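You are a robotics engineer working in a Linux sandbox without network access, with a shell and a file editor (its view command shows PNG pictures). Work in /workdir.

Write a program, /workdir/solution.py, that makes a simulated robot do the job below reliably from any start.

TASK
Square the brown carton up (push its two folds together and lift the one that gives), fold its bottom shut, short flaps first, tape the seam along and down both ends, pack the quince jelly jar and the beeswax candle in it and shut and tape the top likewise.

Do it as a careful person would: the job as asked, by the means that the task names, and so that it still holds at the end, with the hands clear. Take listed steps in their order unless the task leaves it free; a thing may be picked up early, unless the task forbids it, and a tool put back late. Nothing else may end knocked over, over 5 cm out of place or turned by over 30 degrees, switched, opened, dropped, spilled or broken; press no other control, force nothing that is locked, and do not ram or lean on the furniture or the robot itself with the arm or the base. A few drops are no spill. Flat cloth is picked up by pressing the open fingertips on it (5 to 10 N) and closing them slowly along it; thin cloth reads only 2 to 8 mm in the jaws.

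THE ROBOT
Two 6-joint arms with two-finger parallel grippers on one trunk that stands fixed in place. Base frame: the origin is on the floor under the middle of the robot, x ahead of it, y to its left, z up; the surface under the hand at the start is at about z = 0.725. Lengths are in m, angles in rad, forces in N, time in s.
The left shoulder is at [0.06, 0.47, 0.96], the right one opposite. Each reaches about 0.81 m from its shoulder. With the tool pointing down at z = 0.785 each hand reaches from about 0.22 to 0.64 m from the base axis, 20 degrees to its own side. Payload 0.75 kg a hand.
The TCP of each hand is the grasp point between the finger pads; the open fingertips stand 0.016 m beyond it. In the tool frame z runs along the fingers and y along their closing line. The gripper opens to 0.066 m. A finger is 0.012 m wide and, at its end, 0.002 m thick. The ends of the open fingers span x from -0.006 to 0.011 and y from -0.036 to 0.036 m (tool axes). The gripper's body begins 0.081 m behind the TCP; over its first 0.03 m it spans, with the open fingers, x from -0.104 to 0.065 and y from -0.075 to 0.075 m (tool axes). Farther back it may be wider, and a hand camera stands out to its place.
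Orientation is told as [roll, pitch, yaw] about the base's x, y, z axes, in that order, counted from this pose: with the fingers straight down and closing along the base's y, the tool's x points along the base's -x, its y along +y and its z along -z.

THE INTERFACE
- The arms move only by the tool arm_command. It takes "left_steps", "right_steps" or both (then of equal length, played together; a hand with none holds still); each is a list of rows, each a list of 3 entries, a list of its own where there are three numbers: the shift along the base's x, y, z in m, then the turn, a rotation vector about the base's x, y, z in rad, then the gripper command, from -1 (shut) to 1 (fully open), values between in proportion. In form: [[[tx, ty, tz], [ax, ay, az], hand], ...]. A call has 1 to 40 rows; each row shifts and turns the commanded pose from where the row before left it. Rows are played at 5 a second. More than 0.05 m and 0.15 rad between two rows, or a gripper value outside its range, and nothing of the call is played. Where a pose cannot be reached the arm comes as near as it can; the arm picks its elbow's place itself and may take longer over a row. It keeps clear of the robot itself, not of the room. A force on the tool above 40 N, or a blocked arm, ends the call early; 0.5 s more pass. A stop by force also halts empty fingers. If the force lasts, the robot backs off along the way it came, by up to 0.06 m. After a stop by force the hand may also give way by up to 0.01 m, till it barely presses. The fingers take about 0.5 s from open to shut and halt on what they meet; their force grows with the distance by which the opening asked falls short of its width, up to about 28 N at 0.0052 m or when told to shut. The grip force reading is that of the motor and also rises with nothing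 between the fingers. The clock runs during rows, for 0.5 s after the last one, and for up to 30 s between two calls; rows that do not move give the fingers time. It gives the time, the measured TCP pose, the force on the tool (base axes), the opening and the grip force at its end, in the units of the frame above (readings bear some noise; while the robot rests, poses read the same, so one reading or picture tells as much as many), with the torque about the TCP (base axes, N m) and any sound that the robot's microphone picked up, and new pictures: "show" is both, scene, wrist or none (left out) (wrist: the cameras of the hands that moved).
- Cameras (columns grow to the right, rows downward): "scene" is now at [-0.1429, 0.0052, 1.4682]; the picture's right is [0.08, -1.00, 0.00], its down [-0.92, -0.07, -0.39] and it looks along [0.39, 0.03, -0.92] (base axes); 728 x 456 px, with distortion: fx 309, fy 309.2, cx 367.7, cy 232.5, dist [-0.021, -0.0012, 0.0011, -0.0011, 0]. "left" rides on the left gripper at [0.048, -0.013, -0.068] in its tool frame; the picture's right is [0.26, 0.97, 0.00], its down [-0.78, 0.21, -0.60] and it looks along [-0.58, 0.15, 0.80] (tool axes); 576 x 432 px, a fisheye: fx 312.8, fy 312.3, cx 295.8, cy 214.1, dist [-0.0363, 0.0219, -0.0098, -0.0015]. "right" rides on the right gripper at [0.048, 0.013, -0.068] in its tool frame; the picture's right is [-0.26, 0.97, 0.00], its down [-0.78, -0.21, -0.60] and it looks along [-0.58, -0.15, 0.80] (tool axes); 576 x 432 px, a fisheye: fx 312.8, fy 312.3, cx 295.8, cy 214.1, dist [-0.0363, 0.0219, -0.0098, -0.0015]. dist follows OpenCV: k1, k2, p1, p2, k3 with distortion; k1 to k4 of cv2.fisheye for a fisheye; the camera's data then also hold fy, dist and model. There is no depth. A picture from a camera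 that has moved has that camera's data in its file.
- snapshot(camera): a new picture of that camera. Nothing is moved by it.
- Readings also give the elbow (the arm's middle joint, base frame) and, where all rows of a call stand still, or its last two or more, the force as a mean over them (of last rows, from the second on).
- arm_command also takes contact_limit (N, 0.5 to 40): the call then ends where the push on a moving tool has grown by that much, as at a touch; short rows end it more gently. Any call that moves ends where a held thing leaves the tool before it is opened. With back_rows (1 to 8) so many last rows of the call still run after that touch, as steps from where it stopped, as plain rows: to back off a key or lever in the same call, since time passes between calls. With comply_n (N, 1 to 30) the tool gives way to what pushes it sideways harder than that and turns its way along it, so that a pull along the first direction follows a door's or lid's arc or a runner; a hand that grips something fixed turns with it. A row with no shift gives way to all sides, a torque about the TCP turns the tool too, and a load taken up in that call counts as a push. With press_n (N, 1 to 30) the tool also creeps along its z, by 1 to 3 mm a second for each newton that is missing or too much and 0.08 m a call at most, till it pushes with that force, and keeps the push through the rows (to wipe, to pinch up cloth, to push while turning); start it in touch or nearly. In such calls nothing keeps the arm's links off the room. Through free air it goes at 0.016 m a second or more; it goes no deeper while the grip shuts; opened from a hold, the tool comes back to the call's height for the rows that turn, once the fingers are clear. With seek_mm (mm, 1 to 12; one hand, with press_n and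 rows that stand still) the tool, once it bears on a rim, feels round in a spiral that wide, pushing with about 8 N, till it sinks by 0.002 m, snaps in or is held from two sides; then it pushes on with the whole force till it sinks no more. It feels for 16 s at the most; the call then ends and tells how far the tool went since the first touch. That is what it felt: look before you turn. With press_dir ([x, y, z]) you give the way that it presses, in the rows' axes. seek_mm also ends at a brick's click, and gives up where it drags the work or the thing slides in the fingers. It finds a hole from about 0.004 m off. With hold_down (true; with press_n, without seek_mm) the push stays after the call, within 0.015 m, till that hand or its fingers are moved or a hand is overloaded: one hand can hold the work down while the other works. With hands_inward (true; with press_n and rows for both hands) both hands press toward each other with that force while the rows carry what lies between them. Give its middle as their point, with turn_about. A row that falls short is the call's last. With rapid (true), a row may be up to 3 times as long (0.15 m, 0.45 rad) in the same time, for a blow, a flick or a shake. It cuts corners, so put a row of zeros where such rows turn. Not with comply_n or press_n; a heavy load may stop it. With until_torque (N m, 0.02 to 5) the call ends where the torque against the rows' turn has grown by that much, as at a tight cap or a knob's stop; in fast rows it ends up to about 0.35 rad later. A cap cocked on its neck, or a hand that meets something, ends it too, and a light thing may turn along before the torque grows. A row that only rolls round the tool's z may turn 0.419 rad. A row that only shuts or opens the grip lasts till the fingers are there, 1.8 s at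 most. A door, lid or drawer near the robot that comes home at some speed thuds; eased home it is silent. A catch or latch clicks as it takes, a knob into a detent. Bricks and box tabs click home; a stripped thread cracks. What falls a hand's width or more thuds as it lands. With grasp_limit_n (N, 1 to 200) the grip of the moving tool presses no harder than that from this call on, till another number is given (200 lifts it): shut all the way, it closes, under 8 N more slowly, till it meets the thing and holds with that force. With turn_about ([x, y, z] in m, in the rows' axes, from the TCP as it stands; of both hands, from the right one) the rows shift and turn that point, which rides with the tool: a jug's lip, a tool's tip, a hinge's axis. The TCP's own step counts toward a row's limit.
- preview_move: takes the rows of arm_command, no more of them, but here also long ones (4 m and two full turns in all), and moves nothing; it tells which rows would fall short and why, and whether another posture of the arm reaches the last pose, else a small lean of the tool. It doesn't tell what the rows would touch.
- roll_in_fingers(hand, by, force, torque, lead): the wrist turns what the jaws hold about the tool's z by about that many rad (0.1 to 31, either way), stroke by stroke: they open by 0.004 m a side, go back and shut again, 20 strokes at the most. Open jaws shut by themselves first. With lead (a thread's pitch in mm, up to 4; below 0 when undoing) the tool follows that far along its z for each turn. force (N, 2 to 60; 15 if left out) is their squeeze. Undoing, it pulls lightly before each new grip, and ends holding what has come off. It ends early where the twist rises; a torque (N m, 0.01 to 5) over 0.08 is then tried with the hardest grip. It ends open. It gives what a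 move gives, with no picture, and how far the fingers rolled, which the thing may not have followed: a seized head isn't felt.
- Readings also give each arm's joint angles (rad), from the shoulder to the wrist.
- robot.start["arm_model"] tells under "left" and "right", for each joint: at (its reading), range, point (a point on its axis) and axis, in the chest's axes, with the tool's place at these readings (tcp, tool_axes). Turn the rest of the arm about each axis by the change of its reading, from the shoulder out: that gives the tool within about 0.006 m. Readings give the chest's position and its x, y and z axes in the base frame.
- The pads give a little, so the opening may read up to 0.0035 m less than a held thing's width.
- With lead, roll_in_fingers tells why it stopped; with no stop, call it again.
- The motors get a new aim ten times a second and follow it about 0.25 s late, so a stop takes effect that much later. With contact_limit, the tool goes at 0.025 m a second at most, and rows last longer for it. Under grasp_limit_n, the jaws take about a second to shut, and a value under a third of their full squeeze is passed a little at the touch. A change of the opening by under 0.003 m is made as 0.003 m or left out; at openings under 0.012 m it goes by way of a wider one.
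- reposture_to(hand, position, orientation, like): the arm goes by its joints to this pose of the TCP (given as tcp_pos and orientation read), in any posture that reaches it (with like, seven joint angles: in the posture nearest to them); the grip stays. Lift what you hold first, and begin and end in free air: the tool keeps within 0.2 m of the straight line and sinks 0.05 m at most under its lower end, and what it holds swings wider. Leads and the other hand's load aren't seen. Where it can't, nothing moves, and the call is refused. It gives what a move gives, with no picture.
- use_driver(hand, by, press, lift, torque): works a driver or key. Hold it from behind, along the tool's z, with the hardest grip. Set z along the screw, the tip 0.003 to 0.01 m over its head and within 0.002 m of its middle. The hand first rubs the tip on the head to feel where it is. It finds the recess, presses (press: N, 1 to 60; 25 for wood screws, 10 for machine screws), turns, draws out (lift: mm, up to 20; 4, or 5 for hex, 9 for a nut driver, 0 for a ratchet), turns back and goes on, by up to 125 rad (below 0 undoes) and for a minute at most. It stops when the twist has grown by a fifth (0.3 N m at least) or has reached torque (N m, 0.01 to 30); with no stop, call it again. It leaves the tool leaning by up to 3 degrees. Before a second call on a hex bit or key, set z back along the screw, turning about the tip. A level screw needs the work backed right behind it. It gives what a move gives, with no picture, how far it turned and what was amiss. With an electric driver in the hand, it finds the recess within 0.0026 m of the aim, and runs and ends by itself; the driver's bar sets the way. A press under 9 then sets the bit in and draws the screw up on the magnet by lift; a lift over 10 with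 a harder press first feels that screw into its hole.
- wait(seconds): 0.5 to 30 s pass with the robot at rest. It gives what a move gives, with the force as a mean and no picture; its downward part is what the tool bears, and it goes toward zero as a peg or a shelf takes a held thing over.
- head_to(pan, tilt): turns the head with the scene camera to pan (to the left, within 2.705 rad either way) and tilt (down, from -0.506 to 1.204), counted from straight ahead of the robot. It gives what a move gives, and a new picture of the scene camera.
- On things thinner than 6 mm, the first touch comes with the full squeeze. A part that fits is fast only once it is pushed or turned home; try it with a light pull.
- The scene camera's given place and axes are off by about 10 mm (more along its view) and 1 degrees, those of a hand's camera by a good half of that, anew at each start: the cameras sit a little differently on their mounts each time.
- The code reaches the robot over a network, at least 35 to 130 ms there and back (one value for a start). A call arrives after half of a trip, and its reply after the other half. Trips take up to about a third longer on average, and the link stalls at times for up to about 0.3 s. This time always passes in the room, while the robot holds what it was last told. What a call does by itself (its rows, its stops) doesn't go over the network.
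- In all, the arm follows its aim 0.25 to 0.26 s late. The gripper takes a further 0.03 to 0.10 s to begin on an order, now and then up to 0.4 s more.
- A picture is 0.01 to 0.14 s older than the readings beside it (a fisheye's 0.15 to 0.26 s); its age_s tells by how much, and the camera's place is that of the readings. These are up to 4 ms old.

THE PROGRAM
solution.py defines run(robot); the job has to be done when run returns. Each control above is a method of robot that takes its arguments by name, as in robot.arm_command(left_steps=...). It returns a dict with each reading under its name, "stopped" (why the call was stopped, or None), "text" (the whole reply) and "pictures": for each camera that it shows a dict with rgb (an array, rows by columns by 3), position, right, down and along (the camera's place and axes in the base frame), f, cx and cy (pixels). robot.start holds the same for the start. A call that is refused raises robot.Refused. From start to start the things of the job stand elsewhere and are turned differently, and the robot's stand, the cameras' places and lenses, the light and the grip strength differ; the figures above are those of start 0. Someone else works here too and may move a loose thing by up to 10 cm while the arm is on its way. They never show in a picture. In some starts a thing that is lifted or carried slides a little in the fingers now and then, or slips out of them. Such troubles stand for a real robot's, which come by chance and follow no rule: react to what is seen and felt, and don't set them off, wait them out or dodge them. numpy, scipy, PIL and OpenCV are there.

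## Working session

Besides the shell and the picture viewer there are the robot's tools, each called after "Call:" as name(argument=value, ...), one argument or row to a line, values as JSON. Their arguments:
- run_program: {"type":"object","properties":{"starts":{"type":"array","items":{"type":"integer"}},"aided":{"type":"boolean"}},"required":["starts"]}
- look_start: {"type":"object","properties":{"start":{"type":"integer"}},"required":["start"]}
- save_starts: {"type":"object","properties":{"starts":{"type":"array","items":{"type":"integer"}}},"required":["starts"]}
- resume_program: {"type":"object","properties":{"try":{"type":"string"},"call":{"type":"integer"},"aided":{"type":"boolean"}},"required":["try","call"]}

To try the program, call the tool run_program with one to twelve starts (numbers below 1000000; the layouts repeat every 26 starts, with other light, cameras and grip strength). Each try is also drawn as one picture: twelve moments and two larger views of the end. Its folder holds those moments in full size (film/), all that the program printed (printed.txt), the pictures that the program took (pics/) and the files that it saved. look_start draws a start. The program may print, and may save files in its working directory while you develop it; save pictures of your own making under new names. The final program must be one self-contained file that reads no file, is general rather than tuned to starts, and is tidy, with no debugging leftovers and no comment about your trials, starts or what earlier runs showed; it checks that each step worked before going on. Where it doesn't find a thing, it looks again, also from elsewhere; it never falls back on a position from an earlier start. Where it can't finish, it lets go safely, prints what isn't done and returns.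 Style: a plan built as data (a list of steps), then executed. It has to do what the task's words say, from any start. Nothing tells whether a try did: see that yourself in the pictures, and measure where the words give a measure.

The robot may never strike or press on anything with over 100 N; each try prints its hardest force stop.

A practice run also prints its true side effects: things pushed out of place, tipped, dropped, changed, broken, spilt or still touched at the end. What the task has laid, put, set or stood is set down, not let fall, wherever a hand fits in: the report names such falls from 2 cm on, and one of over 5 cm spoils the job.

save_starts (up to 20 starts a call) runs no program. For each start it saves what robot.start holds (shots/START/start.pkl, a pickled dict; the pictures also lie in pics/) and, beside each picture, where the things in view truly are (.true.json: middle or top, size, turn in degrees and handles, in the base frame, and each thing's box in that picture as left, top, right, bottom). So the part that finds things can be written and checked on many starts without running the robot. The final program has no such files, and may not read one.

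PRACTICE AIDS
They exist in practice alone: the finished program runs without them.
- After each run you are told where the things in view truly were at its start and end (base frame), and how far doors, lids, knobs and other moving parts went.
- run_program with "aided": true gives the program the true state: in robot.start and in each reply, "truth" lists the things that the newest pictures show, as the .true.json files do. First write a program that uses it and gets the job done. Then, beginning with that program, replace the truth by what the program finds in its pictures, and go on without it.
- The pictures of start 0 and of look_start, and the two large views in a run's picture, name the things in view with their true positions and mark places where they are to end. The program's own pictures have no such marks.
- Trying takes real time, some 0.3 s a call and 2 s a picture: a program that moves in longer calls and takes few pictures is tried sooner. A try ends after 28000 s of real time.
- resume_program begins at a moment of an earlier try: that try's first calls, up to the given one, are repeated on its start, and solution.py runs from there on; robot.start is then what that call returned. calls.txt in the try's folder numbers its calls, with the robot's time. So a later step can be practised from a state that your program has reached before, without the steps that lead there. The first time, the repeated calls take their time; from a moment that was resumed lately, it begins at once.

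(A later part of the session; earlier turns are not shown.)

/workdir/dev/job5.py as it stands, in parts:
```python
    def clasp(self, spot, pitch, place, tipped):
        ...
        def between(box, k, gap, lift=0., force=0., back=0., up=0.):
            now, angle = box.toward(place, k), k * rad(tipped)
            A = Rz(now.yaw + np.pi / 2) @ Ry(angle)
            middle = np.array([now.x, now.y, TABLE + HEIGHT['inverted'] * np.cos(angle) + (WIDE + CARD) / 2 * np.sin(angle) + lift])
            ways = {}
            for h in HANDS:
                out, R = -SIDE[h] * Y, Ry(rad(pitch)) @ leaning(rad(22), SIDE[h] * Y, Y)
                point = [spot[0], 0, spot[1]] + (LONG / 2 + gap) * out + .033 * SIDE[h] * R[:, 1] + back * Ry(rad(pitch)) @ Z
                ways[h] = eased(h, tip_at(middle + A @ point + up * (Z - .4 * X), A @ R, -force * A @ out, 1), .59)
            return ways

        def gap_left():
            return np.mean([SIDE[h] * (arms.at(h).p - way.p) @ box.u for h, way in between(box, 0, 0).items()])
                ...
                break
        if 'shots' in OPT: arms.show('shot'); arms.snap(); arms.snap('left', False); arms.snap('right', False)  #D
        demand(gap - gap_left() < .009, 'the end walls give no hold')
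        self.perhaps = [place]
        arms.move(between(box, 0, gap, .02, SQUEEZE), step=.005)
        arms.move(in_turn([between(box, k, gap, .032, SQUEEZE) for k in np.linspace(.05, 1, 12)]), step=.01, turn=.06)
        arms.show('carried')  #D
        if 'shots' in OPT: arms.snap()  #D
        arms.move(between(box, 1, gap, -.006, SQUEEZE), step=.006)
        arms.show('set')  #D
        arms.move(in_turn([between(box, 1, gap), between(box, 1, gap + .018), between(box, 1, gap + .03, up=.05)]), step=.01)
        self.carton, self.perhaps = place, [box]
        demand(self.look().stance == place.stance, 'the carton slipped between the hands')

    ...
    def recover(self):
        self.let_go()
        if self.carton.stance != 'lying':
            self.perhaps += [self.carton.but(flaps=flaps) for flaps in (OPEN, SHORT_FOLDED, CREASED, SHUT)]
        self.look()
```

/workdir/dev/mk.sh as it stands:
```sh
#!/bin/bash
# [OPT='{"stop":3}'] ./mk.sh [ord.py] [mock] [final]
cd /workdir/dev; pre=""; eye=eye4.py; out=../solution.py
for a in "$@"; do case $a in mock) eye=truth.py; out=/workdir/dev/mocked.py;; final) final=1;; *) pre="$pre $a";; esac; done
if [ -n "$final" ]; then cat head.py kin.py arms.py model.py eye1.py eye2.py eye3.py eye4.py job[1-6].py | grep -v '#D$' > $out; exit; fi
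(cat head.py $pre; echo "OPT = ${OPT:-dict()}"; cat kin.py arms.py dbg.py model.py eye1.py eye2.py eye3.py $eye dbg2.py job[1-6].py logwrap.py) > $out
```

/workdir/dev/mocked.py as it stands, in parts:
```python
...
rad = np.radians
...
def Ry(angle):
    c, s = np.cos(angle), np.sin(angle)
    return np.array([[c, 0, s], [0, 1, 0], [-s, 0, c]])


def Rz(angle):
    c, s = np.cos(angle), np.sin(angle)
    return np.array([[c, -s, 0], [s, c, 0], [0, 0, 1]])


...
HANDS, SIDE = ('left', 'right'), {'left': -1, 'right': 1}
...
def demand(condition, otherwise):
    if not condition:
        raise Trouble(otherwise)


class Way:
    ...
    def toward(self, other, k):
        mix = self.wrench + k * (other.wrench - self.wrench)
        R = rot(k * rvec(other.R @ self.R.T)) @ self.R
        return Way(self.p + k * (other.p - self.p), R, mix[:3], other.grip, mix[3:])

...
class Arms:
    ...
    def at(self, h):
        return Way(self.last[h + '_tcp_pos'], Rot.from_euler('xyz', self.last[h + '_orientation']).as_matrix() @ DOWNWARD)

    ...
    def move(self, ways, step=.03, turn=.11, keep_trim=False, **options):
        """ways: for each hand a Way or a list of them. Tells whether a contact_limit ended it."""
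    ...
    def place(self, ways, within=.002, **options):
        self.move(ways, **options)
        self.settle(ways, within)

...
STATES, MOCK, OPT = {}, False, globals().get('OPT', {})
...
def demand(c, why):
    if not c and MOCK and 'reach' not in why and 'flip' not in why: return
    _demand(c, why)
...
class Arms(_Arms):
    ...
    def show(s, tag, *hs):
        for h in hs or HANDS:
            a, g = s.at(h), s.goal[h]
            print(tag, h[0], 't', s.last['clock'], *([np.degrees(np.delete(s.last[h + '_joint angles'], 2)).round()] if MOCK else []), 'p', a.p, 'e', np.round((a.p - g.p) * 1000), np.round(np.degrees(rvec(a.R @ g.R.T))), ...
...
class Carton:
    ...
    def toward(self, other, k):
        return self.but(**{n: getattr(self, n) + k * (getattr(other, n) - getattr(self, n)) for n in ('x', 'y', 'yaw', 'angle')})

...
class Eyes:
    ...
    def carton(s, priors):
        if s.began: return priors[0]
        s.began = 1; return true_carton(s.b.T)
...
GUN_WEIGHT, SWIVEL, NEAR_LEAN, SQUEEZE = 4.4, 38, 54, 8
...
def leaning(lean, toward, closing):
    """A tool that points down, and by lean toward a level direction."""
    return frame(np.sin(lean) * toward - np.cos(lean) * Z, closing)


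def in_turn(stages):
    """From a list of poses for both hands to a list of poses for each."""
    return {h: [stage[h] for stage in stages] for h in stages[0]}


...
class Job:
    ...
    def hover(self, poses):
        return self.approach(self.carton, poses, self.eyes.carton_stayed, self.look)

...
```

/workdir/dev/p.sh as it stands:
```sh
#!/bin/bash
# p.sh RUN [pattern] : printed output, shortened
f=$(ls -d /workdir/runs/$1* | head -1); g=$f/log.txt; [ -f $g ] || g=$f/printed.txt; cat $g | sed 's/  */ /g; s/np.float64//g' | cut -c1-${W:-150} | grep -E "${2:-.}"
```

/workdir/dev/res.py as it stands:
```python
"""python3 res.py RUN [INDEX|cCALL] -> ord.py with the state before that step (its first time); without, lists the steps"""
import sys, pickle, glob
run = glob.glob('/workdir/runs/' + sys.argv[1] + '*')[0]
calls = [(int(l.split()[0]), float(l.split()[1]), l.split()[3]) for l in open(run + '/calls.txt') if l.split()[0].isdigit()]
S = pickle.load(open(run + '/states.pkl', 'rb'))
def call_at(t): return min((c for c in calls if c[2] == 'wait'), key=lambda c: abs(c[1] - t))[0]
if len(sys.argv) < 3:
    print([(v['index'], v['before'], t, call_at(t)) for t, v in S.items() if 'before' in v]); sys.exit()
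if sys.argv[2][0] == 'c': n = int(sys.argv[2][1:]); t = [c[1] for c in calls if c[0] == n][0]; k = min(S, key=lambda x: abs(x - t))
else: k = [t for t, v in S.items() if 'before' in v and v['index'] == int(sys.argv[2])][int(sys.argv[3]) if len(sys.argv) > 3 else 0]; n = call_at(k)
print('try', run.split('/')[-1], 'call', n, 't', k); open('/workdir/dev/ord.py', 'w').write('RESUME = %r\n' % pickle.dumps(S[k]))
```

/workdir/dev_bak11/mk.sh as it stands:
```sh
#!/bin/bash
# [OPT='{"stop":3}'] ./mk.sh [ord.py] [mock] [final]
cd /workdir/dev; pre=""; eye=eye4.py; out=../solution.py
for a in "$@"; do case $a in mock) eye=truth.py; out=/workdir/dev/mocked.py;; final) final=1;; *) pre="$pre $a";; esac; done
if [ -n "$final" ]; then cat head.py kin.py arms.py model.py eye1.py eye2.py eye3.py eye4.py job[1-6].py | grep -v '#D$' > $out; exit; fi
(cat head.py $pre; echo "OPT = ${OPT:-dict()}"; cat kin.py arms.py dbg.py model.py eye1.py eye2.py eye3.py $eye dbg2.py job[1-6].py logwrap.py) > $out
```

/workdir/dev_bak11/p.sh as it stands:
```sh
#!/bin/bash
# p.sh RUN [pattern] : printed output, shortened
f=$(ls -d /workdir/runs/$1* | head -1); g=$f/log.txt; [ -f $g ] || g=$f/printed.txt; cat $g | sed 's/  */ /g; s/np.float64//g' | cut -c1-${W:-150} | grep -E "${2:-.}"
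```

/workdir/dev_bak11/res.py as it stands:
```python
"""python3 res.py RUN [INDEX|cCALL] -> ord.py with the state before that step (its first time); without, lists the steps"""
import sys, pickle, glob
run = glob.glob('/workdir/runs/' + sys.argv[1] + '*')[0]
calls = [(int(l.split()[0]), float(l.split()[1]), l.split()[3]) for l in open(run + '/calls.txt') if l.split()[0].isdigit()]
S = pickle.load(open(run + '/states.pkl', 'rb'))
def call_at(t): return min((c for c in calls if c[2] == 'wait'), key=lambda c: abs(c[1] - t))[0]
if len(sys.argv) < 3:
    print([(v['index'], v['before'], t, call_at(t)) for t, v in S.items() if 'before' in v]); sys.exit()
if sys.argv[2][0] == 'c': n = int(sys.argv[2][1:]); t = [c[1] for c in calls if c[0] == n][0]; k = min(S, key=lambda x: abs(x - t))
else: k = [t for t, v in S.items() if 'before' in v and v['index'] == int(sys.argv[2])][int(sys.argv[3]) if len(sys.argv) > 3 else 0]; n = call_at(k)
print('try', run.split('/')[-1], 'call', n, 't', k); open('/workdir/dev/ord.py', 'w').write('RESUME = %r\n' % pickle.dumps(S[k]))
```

Call:
resume_program(
  try="082_start5",
  call=290,
  aided=true,
)

```text
start 5: the program ran to its end; ended at 617 s after 81 calls; force stops 0; side effects: none; picture: runs/085_start5/film.png
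truly, at the start (base frame, m): brown carton middle [0.341, 0.059, 0.727], turned -75.0 degrees; quince jelly jar middle [0.444, 0.301, 0.763], turned -76.0 degrees; brown carton inside top [0.298, 0.047, 0.793], turned -75.0 degrees; beeswax candle middle [0.356, 0.28, 0.76], turned 14.0 degrees; brown carton back wall middle [0.375, -0.066, 0.735], turned to 178.0 degrees (shut 90.0, open 0.0); brown carton back bottom flap middle [0.294, -0.088, 0.735], turned to 0.0 degrees (shut 90.0, open 0.0); brown carton back top flap middle [0.456, -0.045, 0.735], turned to 0.0 degrees (shut 90.0, open 0.0); brown carton left wall middle [0.332, 0.093, 0.733], turned to 2.0 degrees (shut 90.0, open 0.0); brown carton front bottom flap middle [0.26, 0.037, 0.727], turned to 0.0 degrees (shut 90.0, open 0.0); brown carton left bottom flap middle [0.255, 0.072, 0.733], turned to 0.0 degrees (shut 90.0, open 0.0); brown carton front top flap middle [0.422, 0.081, 0.727], turned to 0.0 degrees (shut 90.0, open 0.0); brown carton left top flap middle [0.409, 0.114, 0.733], turned to 0.0 degrees (shut 90.0, open 0.0); gift tray middle [0.4, 0.29, 0.732], turned -76.0 degrees; green tape gun middle [0.357, -0.372, 0.754], turned -1.0 degrees
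truly, at the end (base frame, m): brown carton middle [0.434, -0.015, 0.86], turned -92.0 degrees; quince jelly jar middle [0.444, 0.301, 0.763], turned -76.0 degrees; beeswax candle middle [0.356, 0.28, 0.76], turned 14.0 degrees; green tape gun middle [0.361, -0.382, 0.754], turned -3.0 degrees; gift tray middle [0.4, 0.29, 0.732], turned -76.0 degrees; brown carton right top flap middle [0.35, -0.117, 0.794], turned to 0.0 degrees (shut 90.0, open 0.0); brown carton right wall middle [0.429, -0.12, 0.793], turned to 86.9 degrees (shut 90.0, open 0.0); brown carton left top flap middle [0.358, 0.087, 0.793], turned to -0.0 degrees (shut 90.0, open 0.0); brown carton left wall middle [0.438, 0.083, 0.793], turned to 86.9 degrees (shut 90.0, open 0.0); brown carton front top flap middle [0.35, -0.011, 0.86], turned to 0.0 degrees (shut 90.0, open 0.0)
truly, parts that move: brown carton back wall turns from 90 (shut) to 0 (open) degrees: 178 at the start, 58.1 to 178 on the way, 93.1 at the end; brown carton back bottom flap turns from 90 (shut) to 0 (open) degrees: 0 at the start, -1.5 to 90.9 on the way, 90.7 at the end; brown carton back top flap turns from 90 (shut) to 0 (open) degrees: 0 at the start, -4.2 to 7.9 on the way, 0.8 at the end; brown carton left wall turns from 90 (shut) to 0 (open) degrees: 2 at the start, 2 to 121.9 on the way, 86.9 at the end; brown carton front bottom flap turns from 90 (shut) to 0 (open) degrees: 0 at the start, -1.5 to 91.1 on the way, 90.5 at the end; brown carton left bottom flap turns from 90 (shut) to 0 (open) degrees: 0 at the start, -0.5 to 172 on the way, 104.6 at the end; brown carton front top flap turns from 90 (shut) to 0 (open) degrees: 0 at the start, -4 to 7 on the way, 0 at the end; brown carton left top flap turns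 from 90 (shut) to 0 (open) degrees: 0 at the start, 0 to 0 on the way, -0 at the end
Setback (lay it on its side): the right wrist would have to flip
```

```bash
cd /workdir/dev; W=200 ./p.sh 085; ls ../runs/085_start5/pics | grep png
```

```text
==== STEP 12 straighten t 494.9
 TRUE wall 87 b[105 ? 91 91] t[0 ? 1 0] ton [0.358, -0.136, 0.841] y-28.0 t90
 stayed? 6 mm q 1.06
shot l t 505.4 p [ 0.294 -0.033 0.903] e [-0. 2. 1.] [0. 0. 0.] F [-0.6, 1.1, -0.2] op 0.0661
shot r t 505.4 p [ 0.475 -0.134 0.9 ] e [-1. -1. -2.] [-0. 0. -0.] F [-2.7, -1.4, 0.1] op 0.0661
 TRUE wall 87 b[105 ? 91 91] t[0 ? 1 0] ton [0.358, -0.136, 0.841] y-28.0 t90
 STOP stopped in row 3 (right hand): the force on the tool changed by as much as was asked; the commanded pose now l
clamped 24 5 l t 508.5 p [ 0.318 -0.028 0.9 ] e [19. 8. -2.] [-0. -1. 2.] F [-1.5, 2.1, 3.1] op 0.0661
clamped 24 5 r t 508.5 p [ 0.456 -0.11 0.907] e [-17. 21. 5.] [0. 0. 3.] F [-2.1, -1.3, -1.1] op 0.0661
 STOP stopped in row 7 (left hand): the force on the tool changed by as much as was asked; the commanded pose now li
clamped 0 -1 l t 512.0 p [ 0.324 -0.044 0.901] e [ 4. 4. -1.] [0. 0. 1.] F [-8.9, 10.2, -0.5] op 0.0661
clamped 0 -1 r t 512.0 p [ 0.453 -0.118 0.9 ] e [ 1. 2. -2.] [-0. 0. 0.] F [8.6, -3.9, 1.9] op 0.0661
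shot l t 512.0 p [ 0.324 -0.044 0.901] e [ 4. 4. -1.] [0. 0. 1.] F [-8.9, 10.2, -0.5] op 0.0661
shot r t 512.0 p [ 0.453 -0.118 0.9 ] e [ 1. 2. -2.] [-0. 0. 0.] F [8.6, -3.9, 1.9] op 0.0661
 TRUE wall 87 b[105 106 91 91] t[0 0 2 ?] ton [0.352, -0.141, 0.842] y-27.0 t90
carried l t 519.0 p [0.442 0.076 0.932] e [-1. 1. -2.] [ 1. 1. -1.] F [-2.9, 10.5, -1.6] op 0.0661
carried r t 519.0 p [ 0.447 -0.073 0.933] e [ 4. 2. -1.] [-1. -1. 0.] F [-1.9, -10.2, 1.0] op 0.0661
 TRUE wall 87 b[105 105 91 91] t[0 0 1 ?] ton [0.38, -0.004, 0.873] y-84.0 t89
set l t 521.0 p [0.446 0.08 0.898] e [3. 5. 2.] [ 1. 1. -1.] F [0.3, 9.3, 2.8] op 0.0661
set r t 521.0 p [ 0.448 -0.07 0.903] e [5. 6. 7.] [-0. -1. 0.] F [0.6, -6.1, 7.4] op 0.0661
 seen carton inverted [ 0.442 -0.017] yaw -86 angle 86 [103. 90. 90.] q 2.03 err [ 0. 0. 0. -0.]
 TRUE wall 87 b[105 105 91 91] t[0 0 ? ?] ton [0.375, -0.019, 0.841] y-86.0 t90
==== STEP 13 lay_down t 531.1
 TRUE wall 87 b[105 105 91 91] t[0 0 2 ?] ton [0.375, -0.019, 0.841] y-86.0 t90
 stayed? 1 mm q 1.86
Setback (lay it on its side): the right wrist would have to flip
 at t 539.1 lay_down:1592 clasp:1565 place:244 move:213 next_posture:142 demand:301 demand:96
 TRUE wall 87 b[105 105 91 91] t[? ? 2 ?] ton [0.375, -0.019, 0.841] y-86.0 t90
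 seen carton inverted [ 0.442 -0.017] yaw -86 angle 87 [103. 53. 53.] q 2.42 err [0. 0. 0. 0.]
 TRUE wall 87 b[105 105 91 91] t[0 0 ? ?] ton [0.375, -0.019, 0.841] y-86.0 t90
==== STEP 12 straighten t 554.4
 TRUE wall 87 b[105 105 91 91] t[0 0 2 ?] ton [0.375, -0.019, 0.841] y-86.0 t90
 stayed? 7 mm q 1.92
shot l t 561.8 p [0.426 0.084 0.902] e [-2. -1. -1.] [ 0. 0. -0.] F [-0.1, 0.5, 1.0] op 0.0661
shot r t 561.8 p [ 0.44 -0.121 0.902] e [-2. 0. -0.] [ 0. -0. 0.] F [-0.2, 0.1, 0.9] op 0.0661
 TRUE wall 87 b[105 105 91 91] t[0 0 2 ?] ton [0.375, -0.019, 0.841] y-86.0 t90
 STOP stopped in row 10 (left hand): the force on the tool changed by as much as was asked; the commanded pose now l
clamped 1 0 l t 566.1 p [0.431 0.057 0.9 ] e [ 2. -1. -3.] [ 0. -0. -0.] F [2.8, 3.9, 2.5] op 0.0661
clamped 1 0 r t 566.1 p [ 0.441 -0.094 0.902] e [ 1. 0. -0.] [ 0. -0. 0.] F [4.2, -6.2, 2.1] op 0.0661
shot l t 566.1 p [0.431 0.057 0.9 ] e [ 2. -1. -3.] [ 0. -0. -0.] F [2.8, 3.9, 2.5] op 0.0661
shot r t 566.1 p [ 0.441 -0.094 0.902] e [ 1. 0. -0.] [ 0. -0. 0.] F [4.2, -6.2, 2.1] op 0.0661
 TRUE wall 87 b[105 105 91 91] t[0 0 2 ?] ton [0.378, -0.023, 0.841] y-86.0 t90
carried l t 570.8 p [0.437 0.072 0.925] e [ -6. -4. -10.] [ 1. 1. -1.] F [1.6, 4.6, -2.3] op 0.0661
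carried r t 570.8 p [ 0.446 -0.077 0.931] e [ 3. -1. -3.] [-1. -0. 0.] F [-1.2, -8.9, 0.0] op 0.0661
 TRUE wall 87 b[105 105 91 91] t[0 0 2 ?] ton [0.384, -0.007, 0.869] y-87.0 t90
set l t 572.9 p [0.442 0.073 0.899] e [-1. -3. 3.] [-0. -0. -1.] F [-1.0, 10.2, 8.0] op 0.0661
set r t 572.9 p [ 0.448 -0.077 0.902] e [ 5. -0. 5.] [ 0. -1. -0.] F [2.9, -8.0, 10.2] op 0.0661
 seen carton inverted [ 0.442 -0.018] yaw -87 angle 87 [103. 53. 53.] q 2.42 err [ 1. 0. 0. -0.]
 TRUE wall 87 b[105 105 91 91] t[0 0 ? ?] ton [0.375, -0.018, 0.841] y-87.0 t90
==== STEP 13 lay_down t 582.6
 TRUE wall 87 b[105 105 91 91] t[0 0 2 ?] ton [0.375, -0.018, 0.841] y-87.0 t90
 stayed? 7 mm q 1.83
shot l t 590.6 p [0.368 0.082 0.838] e [-3. 0. -1.] [ 0. 0. -1.] F [-1.0, 0.7, 1.0] op 0.0661
shot r t 590.6 p [ 0.38 -0.125 0.839] e [-1. -1. 0.] [-1. -0. 1.] F [-1.6, -1.8, 0.9] op 0.0661
 TRUE wall 87 b[105 105 91 91] t[? ? 1 ?] ton [0.389, -0.022, 0.841] y-85.0 t90
 STOP stopped in row 12 (left hand): the force on the tool changed by as much as was asked; the commanded pose now l
clamped -8 -8 l t 595.1 p [0.369 0.046 0.836] e [-3. 0. -3.] [ 0. 0. -1.] F [0.2, 2.8, -1.7] op 0.0661
clamped -8 -8 r t 595.1 p [ 0.379 -0.089 0.839] e [-1. 1. 0.] [-0. -0. 0.] F [1.5, -4.0, -1.7] op 0.0661
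shot l t 595.1 p [0.369 0.046 0.836] e [-3. 0. -3.] [ 0. 0. -1.] F [0.2, 2.8, -1.7] op 0.0661
shot r t 595.1 p [ 0.379 -0.089 0.839] e [-1. 1. 0.] [-0. -0. 0.] F [1.5, -4.0, -1.7] op 0.0661
 TRUE wall 87 b[105 105 91 91] t[0 0 0 1] ton [0.391, -0.014, 0.842] y-85.0 t90
carried l t 604.4 p [0.445 0.075 0.884] e [ 3. 7. -6.] [ 1. -0. 1.] F [-4.7, 16.6, 1.9] op 0.0661
carried r t 604.4 p [ 0.451 -0.08 0.883] e [ 9. -12. -7.] [-2. -0. -1.] F [-2.9, -16.9, -0.8] op 0.0661
 TRUE wall 87 b[105 105 91 91] t[0 0 0 1] ton [0.455, -0.008, 0.871] y-91.0 t161
set l t 606.5 p [0.446 0.076 0.854] e [4. 8. 2.] [1. 1. 2.] F [0.4, 16.2, 12.6] op 0.0661
set r t 606.5 p [ 0.455 -0.08 0.863] e [ 13. -12. 11.] [ 1. -1. -0.] F [-1.5, -18.8, 18.3] op 0.0661
 seen carton lying [ 0.434 -0.018] yaw -92 angle 92 [0. 0. 0.] q 1.90 err [ 0. 0. 0. -1.]
 TRUE wall 87 b[? ? ? ?] t[0 0 0 ?] ton [0.434, -0.015, 0.86] y-92.0 t180
==== STEP 14 stand t 617.1
337_scene.png
343_scene.png
344_left.png
345_right.png
350_scene.png
351_left.png
352_right.png
355_scene.png
360_scene.png
363_scene.png
366_scene.png
370_scene.png
373_scene.png
378_scene.png
379_left.png
380_right.png
383_scene.png
384_left.png
385_right.png
388_scene.png
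393_scene.png
396_scene.png
399_scene.png
400_left.png
401_right.png
404_scene.png
405_left.png
406_right.png
409_scene.png
414_scene.png
```

```bash
cd /workdir/dev; python3 - <<'E'
s=open('job5.py').read()
s=s.replace("out, R = -SIDE[h] * Y, Ry(rad(pitch)) @ leaning(rad(22), SIDE[h] * Y, Y)","out, R = -SIDE[h] * Y, Ry(rad(pitch)) @ leaning(rad(22), SIDE[h] * Y, Y) @ Rz(SIDE[h] * rad(pitch) / 6)")
a=s.index('        def gap_left'); b=s.index("        arms.move(between(box, 1, gap, -.006")
s=s[:a]+'''        def gap_at(k):
            return np.mean([SIDE[h] * (arms.at(h).p - way.p) @ box.toward(place, k).u for h, way in between(box, k, 0).items()])
        if self.carton.stance != 'inverted':
            return
        box = self.hover(lambda box: between(box, 0, .07, back=.03, up=.05))
        arms.place(between(box, 0, .03, back=.035), .004)
        arms.place(between(box, 0, .028), .003, step=.012)
        for limit in (5, 7, 10):
            demand(arms.move(between(box, 0, -.026), step=.004, contact_limit=limit), 'the end walls were missed')
            gap = gap_at(0)
            arms.move(between(box, 0, gap, 0, SQUEEZE), step=.005)
            arms.show('clamped %.0f %.0f' % (gap * 1e3, gap_at(0) * 1e3))  #D
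            if gap - gap_at(0) < .005 or MOCK: gap *= not MOCK; break  #D
            if gap - gap_at(0) < .005:
                break
        demand(gap - gap_at(0) < .009, 'the end walls give no hold')
        self.perhaps = [place]
        arms.move(between(box, 0, gap, .02, SQUEEZE), step=.005)
        for shares in np.linspace(.05, 1, 12).reshape(3, 4):
            arms.move(in_turn([between(box, k, gap, .032, SQUEEZE) for k in shares]), step=.01, turn=.06)
            arms.show('carried %.0f' % (gap_at(shares[-1]) * 1e3))  #D
            if MOCK: continue  #D
            gap += np.clip(gap_at(shares[-1]) - gap, -.006, .006)
'''+s[b:]
s=s.replace("if self.carton.stance != 'lying':\n            self.perhaps +=","if self.carton.stance != 'lying' and not self.carton.taped:\n            self.perhaps +=")
open('job5.py','w').write(s)
E
OPT='{"stop":14}' ./mk.sh mock;  NEAR=.035 python3 mock.py ../shots/1 2>&1 | sed -n '/STEP 12/,/STEP 14/p' | cut -c1-200
```

```text
==== STEP 12 straighten t 339.4
   STOP touch
   ## near clasp:1506 {'hands': 0.023}
clamped 0 -21 l t 351.9 [ 68.  37.  68. -27.  65. 128.] p [ 0.345 -0.018  0.91 ] e [16.  5.  9.] [-1. -1.  1.] F [0.2, -0.1, 0.1] op 0.066
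clamped 0 -21 r t 351.9 [ 37.  36.  72.  28.  69. -36.] p [ 0.429 -0.086  0.898] e [-22.  25.  -4.] [0. 1. 4.] F [-0.7, -0.4, -0.7] op 0.066
   ## near clasp:1513 {'hands': 0.02}
   ## near clasp:1515 {'hands': 0.022}
carried -19 l t 355.5 [ 63.  26.  80. -22.  54. 104.] p [0.363 0.012 0.942] e [ 4. -2.  8.] [-1. -1. -0.] F [0.2, -0.1, 0.1] op 0.066
carried -19 r t 355.5 [ 38.  28.  78.  26.  63. -17.] p [ 0.426 -0.082  0.938] e [-25.  25.   5.] [1. 0. 3.] F [-0.7, -0.4, -0.7] op 0.066
   ## near clasp:1515 {'hands': 0.026}
carried -18 l t 357.6 [55. 22. 87. -9. 44. 72.] p [0.391 0.038 0.942] e [ -8. -10.   8.] [-1. -1. -1.] F [0.2, -0.1, 0.1] op 0.066
carried -18 r t 357.6 [42. 24. 83. 21. 52.  5.] p [ 0.425 -0.072  0.94 ] e [-22.  23.   6.] [ 1. -0.  3.] F [-0.7, -0.4, -0.7] op 0.066
   ## near clasp:1515 {'hands': 0.02}
carried -21 l t 359.7 [46. 25. 83.  9. 46. 34.] p [0.426 0.055 0.933] e [-15. -21.  -0.] [-1.  0. -2.] F [0.2, -0.1, 0.1] op 0.066
carried -21 r t 359.7 [46. 25. 83.  9. 45. 34.] p [ 0.428 -0.054  0.937] e [-14.  22.   3.] [ 1. -0.  2.] F [-0.7, -0.4, -0.7] op 0.066
   ## near clasp:1519 {'hands': 0.022}
set l t 361.6 [46. 28. 88. 10. 39. 32.] p [0.425 0.058 0.891] e [-17. -18.  -5.] [-0.  0. -2.] F [0.2, -0.1, 0.1] op 0.066
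set r t 361.6 [46. 28. 88. 10. 39. 32.] p [ 0.424 -0.057  0.891] e [-18.  19.  -5.] [0. 0. 2.] F [-0.7, -0.4, -0.7] op 0.066
==== STEP 13 lay_down t 367.7
   ## near clasp:1501 {'left-board': 0.034, 'right-board': 0.032}
   STOP touch
   ## near clasp:1506 {'hands': 0.034}
clamped 0 -15 l t 378.7 [  66.   32.  119. -126.   45.  155.] p [0.367 0.061 0.843] e [-13. -16.   9.] [-1. -1. -3.] F [0.2, -0.1, 0.1] op 0.066
clamped 0 -15 r t 378.7 [  66.   32.  119. -126.   45.  155.] p [ 0.367 -0.061  0.843] e [-13.  16.   9.] [ 1. -1.  3.] F [-0.7, -0.4, -0.7] op 0.066
   ## near clasp:1513 {'hands': 0.033}
   ## near clasp:1515 {'left-q5': 0.034, 'right-q5': 0.034, 'hands': 0.026}
carried -18 l t 383.1 [ 58.  14. 108. -38.  21.  70.] p [0.372 0.058 0.929] e [-11. -18.  13.] [-2. -1. -2.] F [0.2, -0.1, 0.1] op 0.066
carried -18 r t 383.1 [ 58.  14. 108. -38.  21.  70.] p [ 0.372 -0.058  0.929] e [-11.  18.  13.] [ 2. -1.  2.] F [-0.7, -0.4, -0.7] op 0.066
   ## near clasp:1515 {'hands': 0.022}
carried -18 l t 386.0 [46. 24. 84. 17. 54. 25.] p [0.391 0.058 0.929] e [-13. -18.  -0.] [-1.  0. -2.] F [0.2, -0.1, 0.1] op 0.066
carried -18 r t 386.0 [46. 24. 84. 17. 54. 25.] p [ 0.391 -0.058  0.929] e [-13.  18.  -0.] [1. 0. 2.] F [-0.7, -0.4, -0.7] op 0.066
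   ## near clasp:1515 {'hands': 0.015}
carried -20 l t 388.9 [37. 50. 50. 34. 89. 26.] p [0.421 0.056 0.892] e [-16. -20.  -1.] [-1.  0. -2.] F [0.2, -0.1, 0.1] op 0.066
carried -20 r t 388.9 [37. 50. 50. 34. 89. 26.] p [ 0.421 -0.056  0.892] e [-16.  20.  -1.] [1. 0. 2.] F [-0.7, -0.4, -0.7] op 0.066
   ## near clasp:1519 {'hands': 0.016}
set l t 390.8 [37. 52. 54. 34. 84. 23.] p [0.419 0.057 0.85 ] e [-18. -19.  -5.] [-1.  1. -2.] F [0.2, -0.1, 0.1] op 0.066
set r t 390.8 [37. 52. 54. 34. 84. 23.] p [ 0.419 -0.057  0.85 ] e [-18.  19.  -5.] [1. 1. 2.] F [-0.7, -0.4, -0.7] op 0.066
   ## near clasp:1521 {'hands': 0.035}
==== STEP 14 stand t 397.7
```

```bash
cd /workdir/dev; python3 res.py 082_start1 5 2; ./mk.sh ord.py
```

```text
try 082_start1 call 301 t 539.4
```

Call:
resume_program(
  try="082_start1",
  call=301,
  aided=true,
)

```text
start 1: the program ran to its end; ended at 1387 s after 523 calls; force stops 0; side effects: none; picture: runs/086_start1/film.png
truly, at the start (base frame, m): brown carton middle [0.388, 0.061, 0.727], turned -83.0 degrees; quince jelly jar middle [0.427, 0.333, 0.763], turned -81.0 degrees; brown carton inside top [0.344, 0.055, 0.793], turned -83.0 degrees; beeswax candle middle [0.338, 0.319, 0.76], turned 9.0 degrees; brown carton back bottom flap middle [0.322, -0.079, 0.735], turned to 0.0 degrees (shut 90.0, open 0.0); brown carton back wall middle [0.405, -0.068, 0.735], turned to 178.0 degrees (shut 90.0, open 0.0); brown carton front bottom flap middle [0.305, 0.05, 0.727], turned to 0.0 degrees (shut 90.0, open 0.0); brown carton left bottom flap middle [0.304, 0.085, 0.733], turned to 0.0 degrees (shut 90.0, open 0.0); brown carton back top flap middle [0.488, -0.057, 0.735], turned to 0.0 degrees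 (shut 90.0, open 0.0); brown carton left wall middle [0.384, 0.096, 0.733], turned to 2.0 degrees (shut 90.0, open 0.0); brown carton front top flap middle [0.471, 0.072, 0.727], turned to 0.0 degrees (shut 90.0, open 0.0); brown carton left top flap middle [0.463, 0.106, 0.733], turned to 0.0 degrees (shut 90.0, open 0.0); gift tray middle [0.383, 0.326, 0.732], turned -81.0 degrees; green tape gun middle [0.35, -0.374, 0.754], turned 2.0 degrees; carton leaflet middle [0.774, -0.034, 0.858], turned -77.0 degrees
truly, at the end (base frame, m): brown carton middle [0.462, 0.0, 0.777], turned -39.0 degrees; quince jelly jar middle [0.436, -0.023, 0.761], turned -28.0 degrees; beeswax candle middle [0.397, -0.068, 0.759], turned 64.0 degrees; green tape gun middle [0.445, -0.403, 0.774], turned -166.0 degrees; gift tray middle [0.383, 0.326, 0.732], turned -81.0 degrees; brown carton back wall middle [0.384, -0.109, 0.777], turned to 93.0 degrees (shut 90.0, open 0.0); brown carton back top flap middle [0.404, -0.083, 0.828], turned to 90.7 degrees (shut 90.0, open 0.0); brown carton right top flap middle [0.476, -0.099, 0.816], turned to 103.6 degrees (shut 90.0, open 0.0); brown carton right wall middle [0.502, -0.118, 0.777], turned to 87.0 degrees (shut 90.0, open 0.0); brown carton right bottom flap middle [0.476, -0.099, 0.736], turned to 100.1 degrees (shut 90.0, open 0.0); brown carton back bottom flap middle [0.404, -0.083, 0.727], turned to 90.1 degrees (shut 90.0, open 0.0); brown carton front top flap middle [0.441, -0.026, 0.828], turned to 90.7 degrees (shut 90.0, open 0.0); brown carton left top flap middle [0.369, -0.01, 0.816], turned to 103.4 degrees (shut 90.0, open 0.0)
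truly, parts that move: brown carton back bottom flap turns from 90 (shut) to 0 (open) degrees: 0 at the start, -1.4 to 90.9 on the way, 90.1 at the end; brown carton back wall turns from 90 (shut) to 0 (open) degrees: 178 at the start, 56.6 to 178 on the way, 93 at the end; brown carton front bottom flap turns from 90 (shut) to 0 (open) degrees: 0 at the start, -1.5 to 91 on the way, 90 at the end; brown carton left bottom flap turns from 90 (shut) to 0 (open) degrees: 0 at the start, -3.8 to 172 on the way, 99.9 at the end; brown carton back top flap turns from 90 (shut) to 0 (open) degrees: 0 at the start, -2.3 to 90.9 on the way, 90.7 at the end; brown carton left wall turns from 90 (shut) to 0 (open) degrees: 2 at the start, 2 to 123.4 on the way, 87 at the end; brown carton front top flap turns from 90 (shut) to 0 (open) degrees: 0 at the start, -1.9 to 90.8 on the way, 90.7 at the end; brown carton left top flap turns from 90 (shut) to 0 (open) degrees: 0 at the start, -3.3 to 172 on the way, 103.4 at the end
Setback (put the tape gun back): the right wrist would have to flip
Setback (put the tape gun back): the tape gun is not to be seen
Setback (put the tape gun back): the tape gun is not to be seen
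Setback (put the tape gun back): the tape gun is not to be seen
Setback (put the tape gun back): the tape gun is not to be seen
Not done: put the tape gun back; check the tape of the top
```

```bash
cd /workdir/dev; W=170 ./p.sh 086 | grep -v -E "TRUE|crease|^(in|one|two|carried|pinch|turned|down|nose) "
```

```text
==== STEP 5 hold_shut t 540.5
 stayed? 3 mm q 1.51
hold l t 557.6 p [ 0.325 -0.018 0.91 ] e [-8. -1. 0.] [ 0. 1. -1.] F [0.3, -0.2, 11.3] op 0.0364
 stayed? 2 mm q 1.26
==== STEP 6 take_gun t 559.3
 seen gun [ 0.429 -0.288 0.754] yaw -157 q 3.70 err [-2. -3. 0.] 1 tilt 0
 gun off home 223 mm
 gun stayed? 0 mm q 3.69
grip r t 580.6 p [ 0.493 -0.249 0.746] e [-1. 0. -1.] [0. 0. 0.] F [-1.6, -1.3, 0.3] op 0.0236
 seen gun [ 0.361 -0.383 0.754] yaw 2 q 3.91 err [ 0. -0. 0.] 0 tilt 0
 seen gun [ 0.361 -0.384 0.754] yaw 2 q 3.92 err [ 0. -0. 0.] 0 tilt 0
 gun stayed? 0 mm q 3.78
grip r t 625.1 p [ 0.289 -0.396 0.747] e [ 3. 1. -0.] [ 0. -0. 0.] F [-0.2, -0.6, 1.5] op 0.022
 held q 2.88 change [2. 3. 7.] [-11. 2. -0.] err [-1. -1. 2.]
==== STEP 7 tape_far_end t 639.5
 held q 2.62 change [3. 3. 7.] [ 5. -1. 1.] err [-1. -0. 3.]
 held q 2.90 change [ 1. -1. -2.] [ 1. 0. -0.] err [-0. 1. 3.]
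press -108 0 -46 F -6 -5 op 0.022 rrrrrrrrrrrrrrrrsrrrrrsrrsr
press -103 -0 -46 F -7 -5 op 0.0224 rrrrrrrrrrrrrrrrsrrrrrsrrsr
press -102 0 -45 F -7 -3 op 0.0224 rrrrrrrrrrrrrrrrsrrrrrsrrsr
 held q 3.08 change [ 2. 16. -7.] [1. 2. 4.] err [-2. -5. 1.]
rolled -106 -5 8 F -4 -3 op 0.0232 rrrrrrrrrrrrrrrrsrrrrrsrrsrrrr
 held q 2.67 change [ 0. -14. -7.] [ 2. 3. -4.] err [-7. -8. -1.]
press -96 -3 17 F 1 11 op 0.0216 rrrrrrrrrrrrrrrrsrrrrrsrrsrrrr
press -95 2 18 F 0 1 op 0.0216 rrrrrrrrrrrrrrrrsrrrrrsrrsrrrr
 held q 2.58 change [-1. -2. 4.] [-0. -1. -1.] err [-7. -7. 0.]
harder 9
harder 11
harder 13
rolled -42 5 18 F -1 7 op 0.0216 rrrrrrrrrrrrrrrrsrrrrrsrrsrrrrrr
==== STEP 8 tape_seam t 688.7
 held q 2.37 change [ 2. 3. -1.] [0. 0. 0.] err [-7. -5. -1.]
press -50 -3 17 F 1 11 op 0.0216 rrrrrrrrrrrrrrrrsrrrrrsrrsrrrrrrrr
 held q 2.36 change [0. 2. 2.] [ 2. -1. 0.] err [-6. -4. -2.]
rolled 64 -1 16 F -3 4 op 0.0216 rrrrrrrrrrrrrrrrsrrrrrsrrsrrrrrrrrrrrrrrr
==== STEP 9 tape_near_end t 726.8
held l t 735.6 p [ 0.433 -0.025 0.912] e [ 4. -0. 7.] [1. 0. 2.] F [0.3, 2.2, 18.0] op 0.0332
 held q 2.40 change [ 9. 1. -4.] [-1. 1. -2.] err [-3. -6. -5.]
press 57 -0 12 F -0 4 op 0.0216 rrrrrrrrrrrrrrrrsrrrrrsrrsrrrrrrrrrrrrrrrr
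 held q 2.47 change [2. 2. 1.] [ 0. -0. 0.] err [-2. -4. -5.]
rolled 99 2 12 F -3 1 op 0.0216 rrrrrrrrrrrrrrrrsrrrrrsrrsrrrrrrrrrrrrrrrrrrr
 held q 2.80 change [-1. -1. 2.] [-0. -0. 0.] err [-4. -4. -3.]
press 102 -1 -7 F 9 -5 op 0.0224 rrrrrrrrrrrrrrrrsrrrrrsrrsrrrrrrrrrrrrrrrrrrrr
press 101 -1 -8 F 9 -4 op 0.0224 rrrrrrrrrrrrrrrrsrrrrrsrrsrrrrrrrrrrrrrrrrrrrr
press 100 -0 -9 F 10 -4 op 0.0224 rrrrrrrrrrrrrrrrsrrrrrsrrsrrrrrrrrrrrrrrrrrrrr
 held q 2.68 change [ -4. -23. 3.] [ 2. -2. -6.] err [-3. -4. -4.]
back 114 -2 -7 F 2 -4 op 0.0232 rrrrrrrrrrrrrrrrsrrrrrsrrsrrrrrrrrrrrrrrrrrrrrr
rolled 114 0 -46 F 7 -1 op 0.0232 rrrrrrrrrrrrrrrrsrrrrrsrrsrrrrrrrrrrrrrrrrrrrrrrr
sounds rrrrrrrrrrrrrrrrsrrrrrsrrsrrrrrrrrrrrrrrrrrrrrrrrs
==== STEP 10 return_gun t 788.7
 held q 2.72 change [-2. 3. -6.] [1. 1. 1.] err [ 7. 12. -10.]
 seen gun [ 0.45 -0.433 0.754] yaw -16 q 3.69 err [ 2. -2. 0.] 0 tilt 0
 gun off home 99 mm
 gun stayed? 1 mm q 3.59
grip r t 831.9 p [ 0.374 -0.423 0.748] e [-1. -0. 1.] [-0. 0. -0.] F [-3.5, 0.1, 2.1] op 0.022
 seen gun [ 0.365 -0.385 0.754] yaw 1 q 3.87 err [ 1. -1. 0.] 0 tilt 0
==== STEP 11 check_tape t 844.6
 seen carton inverted [ 0.384 -0.056] yaw -38 angle 87 [103. 90. 90.] q 1.73 err [-1. -2. -0. 0.]
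 tape [0.58 0.58 0.58 0.58 0.58 0.58 0.57 0.57 0.57 0.57 0.56 0.56 0.56 0.56] [0.41 0.42 0.42 0.42 0.42 0.42 0.42 0.42 0.42 0.42 0.42 0.42 0.4 0.42]
==== STEP 12 straighten t 847.4
 stayed? 0 mm q 1.37
 STOP stopped in row 9 (left hand): the force on the tool changed by as much as was asked; the commanded pose now li
clamped 3 2 l t 861.5 p [ 0.318 -0.013 0.9 ] e [ 1. 1. -2.] [ 0. -0. 0.] F [-3.7, -0.8, 0.1] op 0.066
clamped 3 2 r t 861.5 p [ 0.44 -0.108 0.905] e [-0. 2. 3.] [-0. -0. 0.] F [5.2, -4.3, -1.3] op 0.066
set l t 871.6 p [0.445 0.072 0.904] e [3. 1. 8.] [-1. 0. -0.] F [-0.8, 8.4, 7.8] op 0.066
set r t 871.6 p [ 0.447 -0.072 0.903] e [ 5. -0. 7.] [-1. -2. 0.] F [-1.4, -11.5, 8.7] op 0.066
 seen carton inverted [ 0.445 -0.002] yaw -85 angle 86 [103. 90. 90.] q 2.15 err [ 1. -1. -0. -1.]
==== STEP 13 lay_down t 881.7
 stayed? 1 mm q 1.80
 STOP stopped in row 11 (left hand): the force on the tool changed by as much as was asked; the commanded pose now l
clamped -1 -1 l t 895.9 p [0.369 0.067 0.832] e [ 1. 1. -2.] [0. 0. 0.] F [0.7, 3.0, -2.4] op 0.066
clamped -1 -1 r t 895.9 p [ 0.381 -0.083 0.831] e [-2. 0. -2.] [-0. 0. 0.] F [2.7, -4.2, -3.4] op 0.066
set l t 908.4 p [0.443 0.075 0.871] e [ 6. 3. 16.] [-1. 0. 2.] F [0.0, 15.4, 22.4] op 0.066
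set r t 908.4 p [ 0.439 -0.072 0.867] e [ 2. 0. 12.] [ 0. 0. -2.] F [-2.9, -14.4, 17.5] op 0.066
 seen carton lying [0.421 0.003] yaw -91 angle 93 [0. 0. 0.] q 1.89 err [-1. -2. -0. 0.]
==== STEP 14 stand t 919.3
 stayed? 3 mm q 1.59
 seen carton lying [0.444 0.001] yaw -91 angle 92 [0. 0. 0.] q 1.83 err [ 1. -1. -0. -1.]
 stayed? 6 mm q 1.24
 STOP stopped in row 15 (right hand): the force on the tool changed by as much as was asked; the commanded pose now 
 seen carton upright [0.31 0.008] yaw -94 angle 94 [0. 0. 0.] q 2.06 err [-1. 0. -1. 1.]
==== STEP 15 pack t 971.9
 seen quince jelly jar [0.427 0.333 0.73 ] q 3.78 err [-0. -0.] tilt 0
 under hand q 3.69 [-5. -5. 0.]
grip l t 981.8 p [0.425 0.332 0.794] e [-2. -1. 0.] [-0. -0. -0.] F [-0.6, -1.2, 2.3] op 0.0488
 seen carton upright [0.305 0.009] yaw -96 angle 95 [0. 0. 0.] q 2.09 err [-5. 1. -2. 2.]
above l t 990.7 p [0.334 0.005 0.983] e [ 0. -1. -1.] [ 0. 0. -0.] F [3.3, -5.8, -0.3] op 0.0488
 STOP stopped in row 12 (left hand): the force on the tool changed by as much as was asked; the commanded pose now l
 under hand q 3.44 [-6. -8. -5.]
==== STEP 16 pack t 1008.3
 seen beeswax candle [0.339 0.32 0.73 ] q 3.94 err [1. 1.] tilt 0
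 under hand q 4.23 [ 9. -8. 0.]
grip l t 1024.2 p [0.338 0.32 0.789] e [-1. -0. 0.] [ 0. 0. -0.] F [0.4, 0.1, 0.8] op 0.0452
 seen carton upright [0.31 0.008] yaw -94 angle 95 [0. 0. 0.] q 1.99 err [-1. -0. -1. 2.]
above l t 1033.1 p [0.281 0.009 0.978] e [ 1. -1. -1.] [-0. 0. -0.] F [2.0, -5.4, 0.3] op 0.0452
 STOP stopped in row 11 (left hand): the force on the tool changed by as much as was asked; the commanded pose now l
 under hand q 3.67 [ 7. -6. -5.]
==== STEP 17 fold_short t 1053.5
 stayed? 3 mm q 2.09
 seen carton upright [ 0.42 -0.059] yaw -39 angle 93 [106. 0. 0.] q 2.11 err [-3. -1. 0. -0.]
==== STEP 18 fold_long t 1088.8
 stayed? 4 mm q 2.09
 seen carton upright [ 0.422 -0.057] yaw -38 angle 92 [103. 53. 53.] q 2.01 err [-3. -2. 0. -1.]
==== STEP 19 hold_shut t 1135.8
 stayed? 1 mm q 1.86
hold l t 1151.5 p [ 0.366 -0.012 0.846] e [-3. 4. 0.] [ 2. 1. -1.] F [1.5, -2.7, 7.3] op 0.0368
 stayed? 4 mm q 1.49
==== STEP 20 take_gun t 1153.0
 seen gun [ 0.365 -0.385 0.754] yaw 1 q 3.89 err [ 1. -1. 0.] 0 tilt 0
 gun stayed? 0 mm q 3.78
grip r t 1172.9 p [ 0.289 -0.399 0.747] e [-1. -1. -0.] [-0. 0. 1.] F [-0.5, 0.3, 6.6] op 0.022
 held q 2.63 change [ 4. -2. 16.] [-4. -2. -1.] err [-2. -3. 1.]
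==== STEP 21 tape_far_end t 1187.2
 held q 2.90 change [2. 2. 3.] [-1. -0. 0.] err [-2. -1. 2.]
 held q 2.89 change [-0. -1. 0.] [ 0. 0. -0.] err [-2. -1. 3.]
press -103 -1 -46 F -6 -6 op 0.0224 rrrrrrrrrrrrrrrrsrrrrrsrrsrrrrrrrrrrrrrrrrrrrrrrrsr
press -94 -1 -44 F -6 -5 op 0.0228 rrrrrrrrrrrrrrrrsrrrrrsrrsrrrrrrrrrrrrrrrrrrrrrrrsrsr
press -93 1 -45 F -7 -5 op 0.0228 rrrrrrrrrrrrrrrrsrrrrrsrrsrrrrrrrrrrrrrrrrrrrrrrrsrsr
 held q 2.86 change [ 5. 25. -10.] [0. 2. 7.] err [-1. -3. 4.]
rolled -79 -8 15 F -1 -5 op 0.0224 rrrrrrrrrrrrrrrrsrrrrrsrrsrrrrrrrrrrrrrrrrrrrrrrrsrsrsrrrr
 held q 2.53 change [ 0. -15. -5.] [ 3. 3. -5.] err [-6. -5. -0.]
press -101 -1 16 F -1 8 op 0.0216 rrrrrrrrrrrrrrrrsrrrrrsrrsrrrrrrrrrrrrrrrrrrrrrrrsrsrsrrrr
 held q 2.47 change [-0. -4. 7.] [-1. -2. -1.] err [-6. -7. 2.]
rolled -44 4 15 F -1 4 op 0.0216 rrrrrrrrrrrrrrrrsrrrrrsrrsrrrrrrrrrrrrrrrrrrrrrrrsrsrsrrrrrr
==== STEP 22 tape_seam t 1235.2
 held q 2.27 change [1. 5. 1.] [-1. 0. 0.] err [-6. -7. -1.]
press -51 -2 16 F 1 11 op 0.0216 rrrrrrrrrrrrrrrrsrrrrrsrrsrrrrrrrrrrrrrrrrrrrrrrrsrsrsrrrrrr
 held q 2.15 change [0. 1. 1.] [ 1. -1. -0.] err [-5. -7. -0.]
rolled 66 0 14 F -1 3 op 0.0216 rrrrrrrrrrrrrrrrsrrrrrsrrsrrrrrrrrrrrrrrrrrrrrrrrsrsrsrrrrrrrrrrrrr
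==== STEP 23 tape_near_end t 1274.8
held l t 1283.9 p [ 0.467 -0.021 0.849] e [4. 1. 7.] [0. 0. 1.] F [3.1, 0.1, 18.1] op 0.0324
 held q 2.41 change [ 7. 4. -3.] [ 2. 0. -1.] err [-5. -6. -2.]
press 56 0 13 F 1 2 op 0.0216 rrrrrrrrrrrrrrrrsrrrrrsrrsrrrrrrrrrrrrrrrrrrrrrrrsrsrsrrrrrrrrrrrrrr
 held q 2.51 change [ 1. 2. -1.] [ 1. -0. 1.] err [-4. -4. -3.]
rolled 101 2 12 F -3 1 op 0.0216 rrrrrrrrrrrrrrrrsrrrrrsrrsrrrrrrrrrrrrrrrrrrrrrrrsrsrsrrrrrrrrrrrrrrrrr
 held q 2.65 change [-0. -1. 1.] [ 0. -0. -0.] err [-4. -3. -4.]
press 100 -1 -6 F 7 -5 op 0.0232 rrrrrrrrrrrrrrrrsrrrrrsrrsrrrrrrrrrrrrrrrrrrrrrrrsrsrsrrrrrrrrrrrrrrrrrr
press 99 0 -7 F 10 -5 op 0.0232 rrrrrrrrrrrrrrrrsrrrrrsrrsrrrrrrrrrrrrrrrrrrrrrrrsrsrsrrrrrrrrrrrrrrrrrr
press 98 0 -8 F 9 -4 op 0.0232 rrrrrrrrrrrrrrrrsrrrrrsrrsrrrrrrrrrrrrrrrrrrrrrrrsrsrsrrrrrrrrrrrrrrrrrr
 held q 2.49 change [ -3. -27. 2.] [ 3. -2. -7.] err [-2. -3. -6.]
back 112 -0 -8 F 3 -5 op 0.0236 rrrrrrrrrrrrrrrrsrrrrrsrrsrrrrrrrrrrrrrrrrrrrrrrrsrsrsrrrrrrrrrrrrrrrrrrr
rolled 111 -0 -45 F 8 -2 op 0.0236 rrrrrrrrrrrrrrrrsrrrrrsrrsrrrrrrrrrrrrrrrrrrrrrrrsrsrsrrrrrrrrrrrrrrrrrrrrrsr
sounds rrrrrrrrrrrrrrrrsrrrrrsrrsrrrrrrrrrrrrrrrrrrrrrrrsrsrsrrrrrrrrrrrrrrrrrrrrrsrs
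==== STEP 24 return_gun t 1335.3
 held q 2.90 change [ -4. 7. -28.] [-11. 8. 2.] err [ 3. 8. -7.]
Setback (put the tape gun back): the right wrist would have to flip
 at t 1343.5 return_gun:1418 lay_gun:1409 move:213 next_posture:142 demand:301 demand:96
 seen carton upright [ 0.421 -0.056] yaw -38 angle 94 [103. 90. 90.] q 1.85 err [-2. -2. 0. 1.]
==== STEP 24 return_gun t 1353.6
 not seen tape gun q 1.09
 seen gun [0.344 0.021 0.754] yaw -162 q 1.32 err [-90. 445. -3.] 4 tilt 90
Setback (put the tape gun back): the tape gun is not to be seen
 at t 1358.4 return_gun:1419 slide_gun:1349 find_gun:1324 gun:852 search:839 demand:301 demand:96
 seen carton upright [ 0.421 -0.056] yaw -39 angle 93 [103. 90. 90.] q 1.86 err [-2. -2. -0. -0.]
==== STEP 24 return_gun t 1361.9
 not seen tape gun q 1.05
 seen gun [0.348 0.022 0.754] yaw -161 q 1.25 err [-88. 448. -3.] 5 tilt 90
Setback (put the tape gun back): the tape gun is not to be seen
 at t 1366.7 return_gun:1419 slide_gun:1349 find_gun:1324 gun:852 search:839 demand:301 demand:96
 seen carton upright [ 0.421 -0.056] yaw -39 angle 93 [103. 90. 90.] q 1.76 err [-2. -2. -0. 0.]
==== STEP 24 return_gun t 1370.3
 not seen tape gun q 1.04
 seen gun [0.344 0.021 0.754] yaw -162 q 1.33 err [-90. 445. -3.] 4 tilt 90
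Setback (put the tape gun back): the tape gun is not to be seen
 at t 1375.1 return_gun:1419 slide_gun:1349 find_gun:1324 gun:852 search:839 demand:301 demand:96
 seen carton upright [ 0.421 -0.056] yaw -39 angle 93 [103. 90. 90.] q 1.88 err [-2. -3. -0. -0.]
==== STEP 24 return_gun t 1378.5
 not seen tape gun q 1.20
 seen gun [0.348 0.017 0.754] yaw -160 q 1.35 err [-89. 446. -3.] 6 tilt 90
Setback (put the tape gun back): the tape gun is not to be seen
 at t 1383.3 return_gun:1419 slide_gun:1349 find_gun:1324 gun:852 search:839 demand:301 demand:96
 seen carton upright [ 0.42 -0.056] yaw -38 angle 93 [103. 90. 90.] q 1.85 err [-3. -2. 0. -0.]
==== STEP 24 return_gun t 1386.8
Not done: put the tape gun back; check the tape of the top
```

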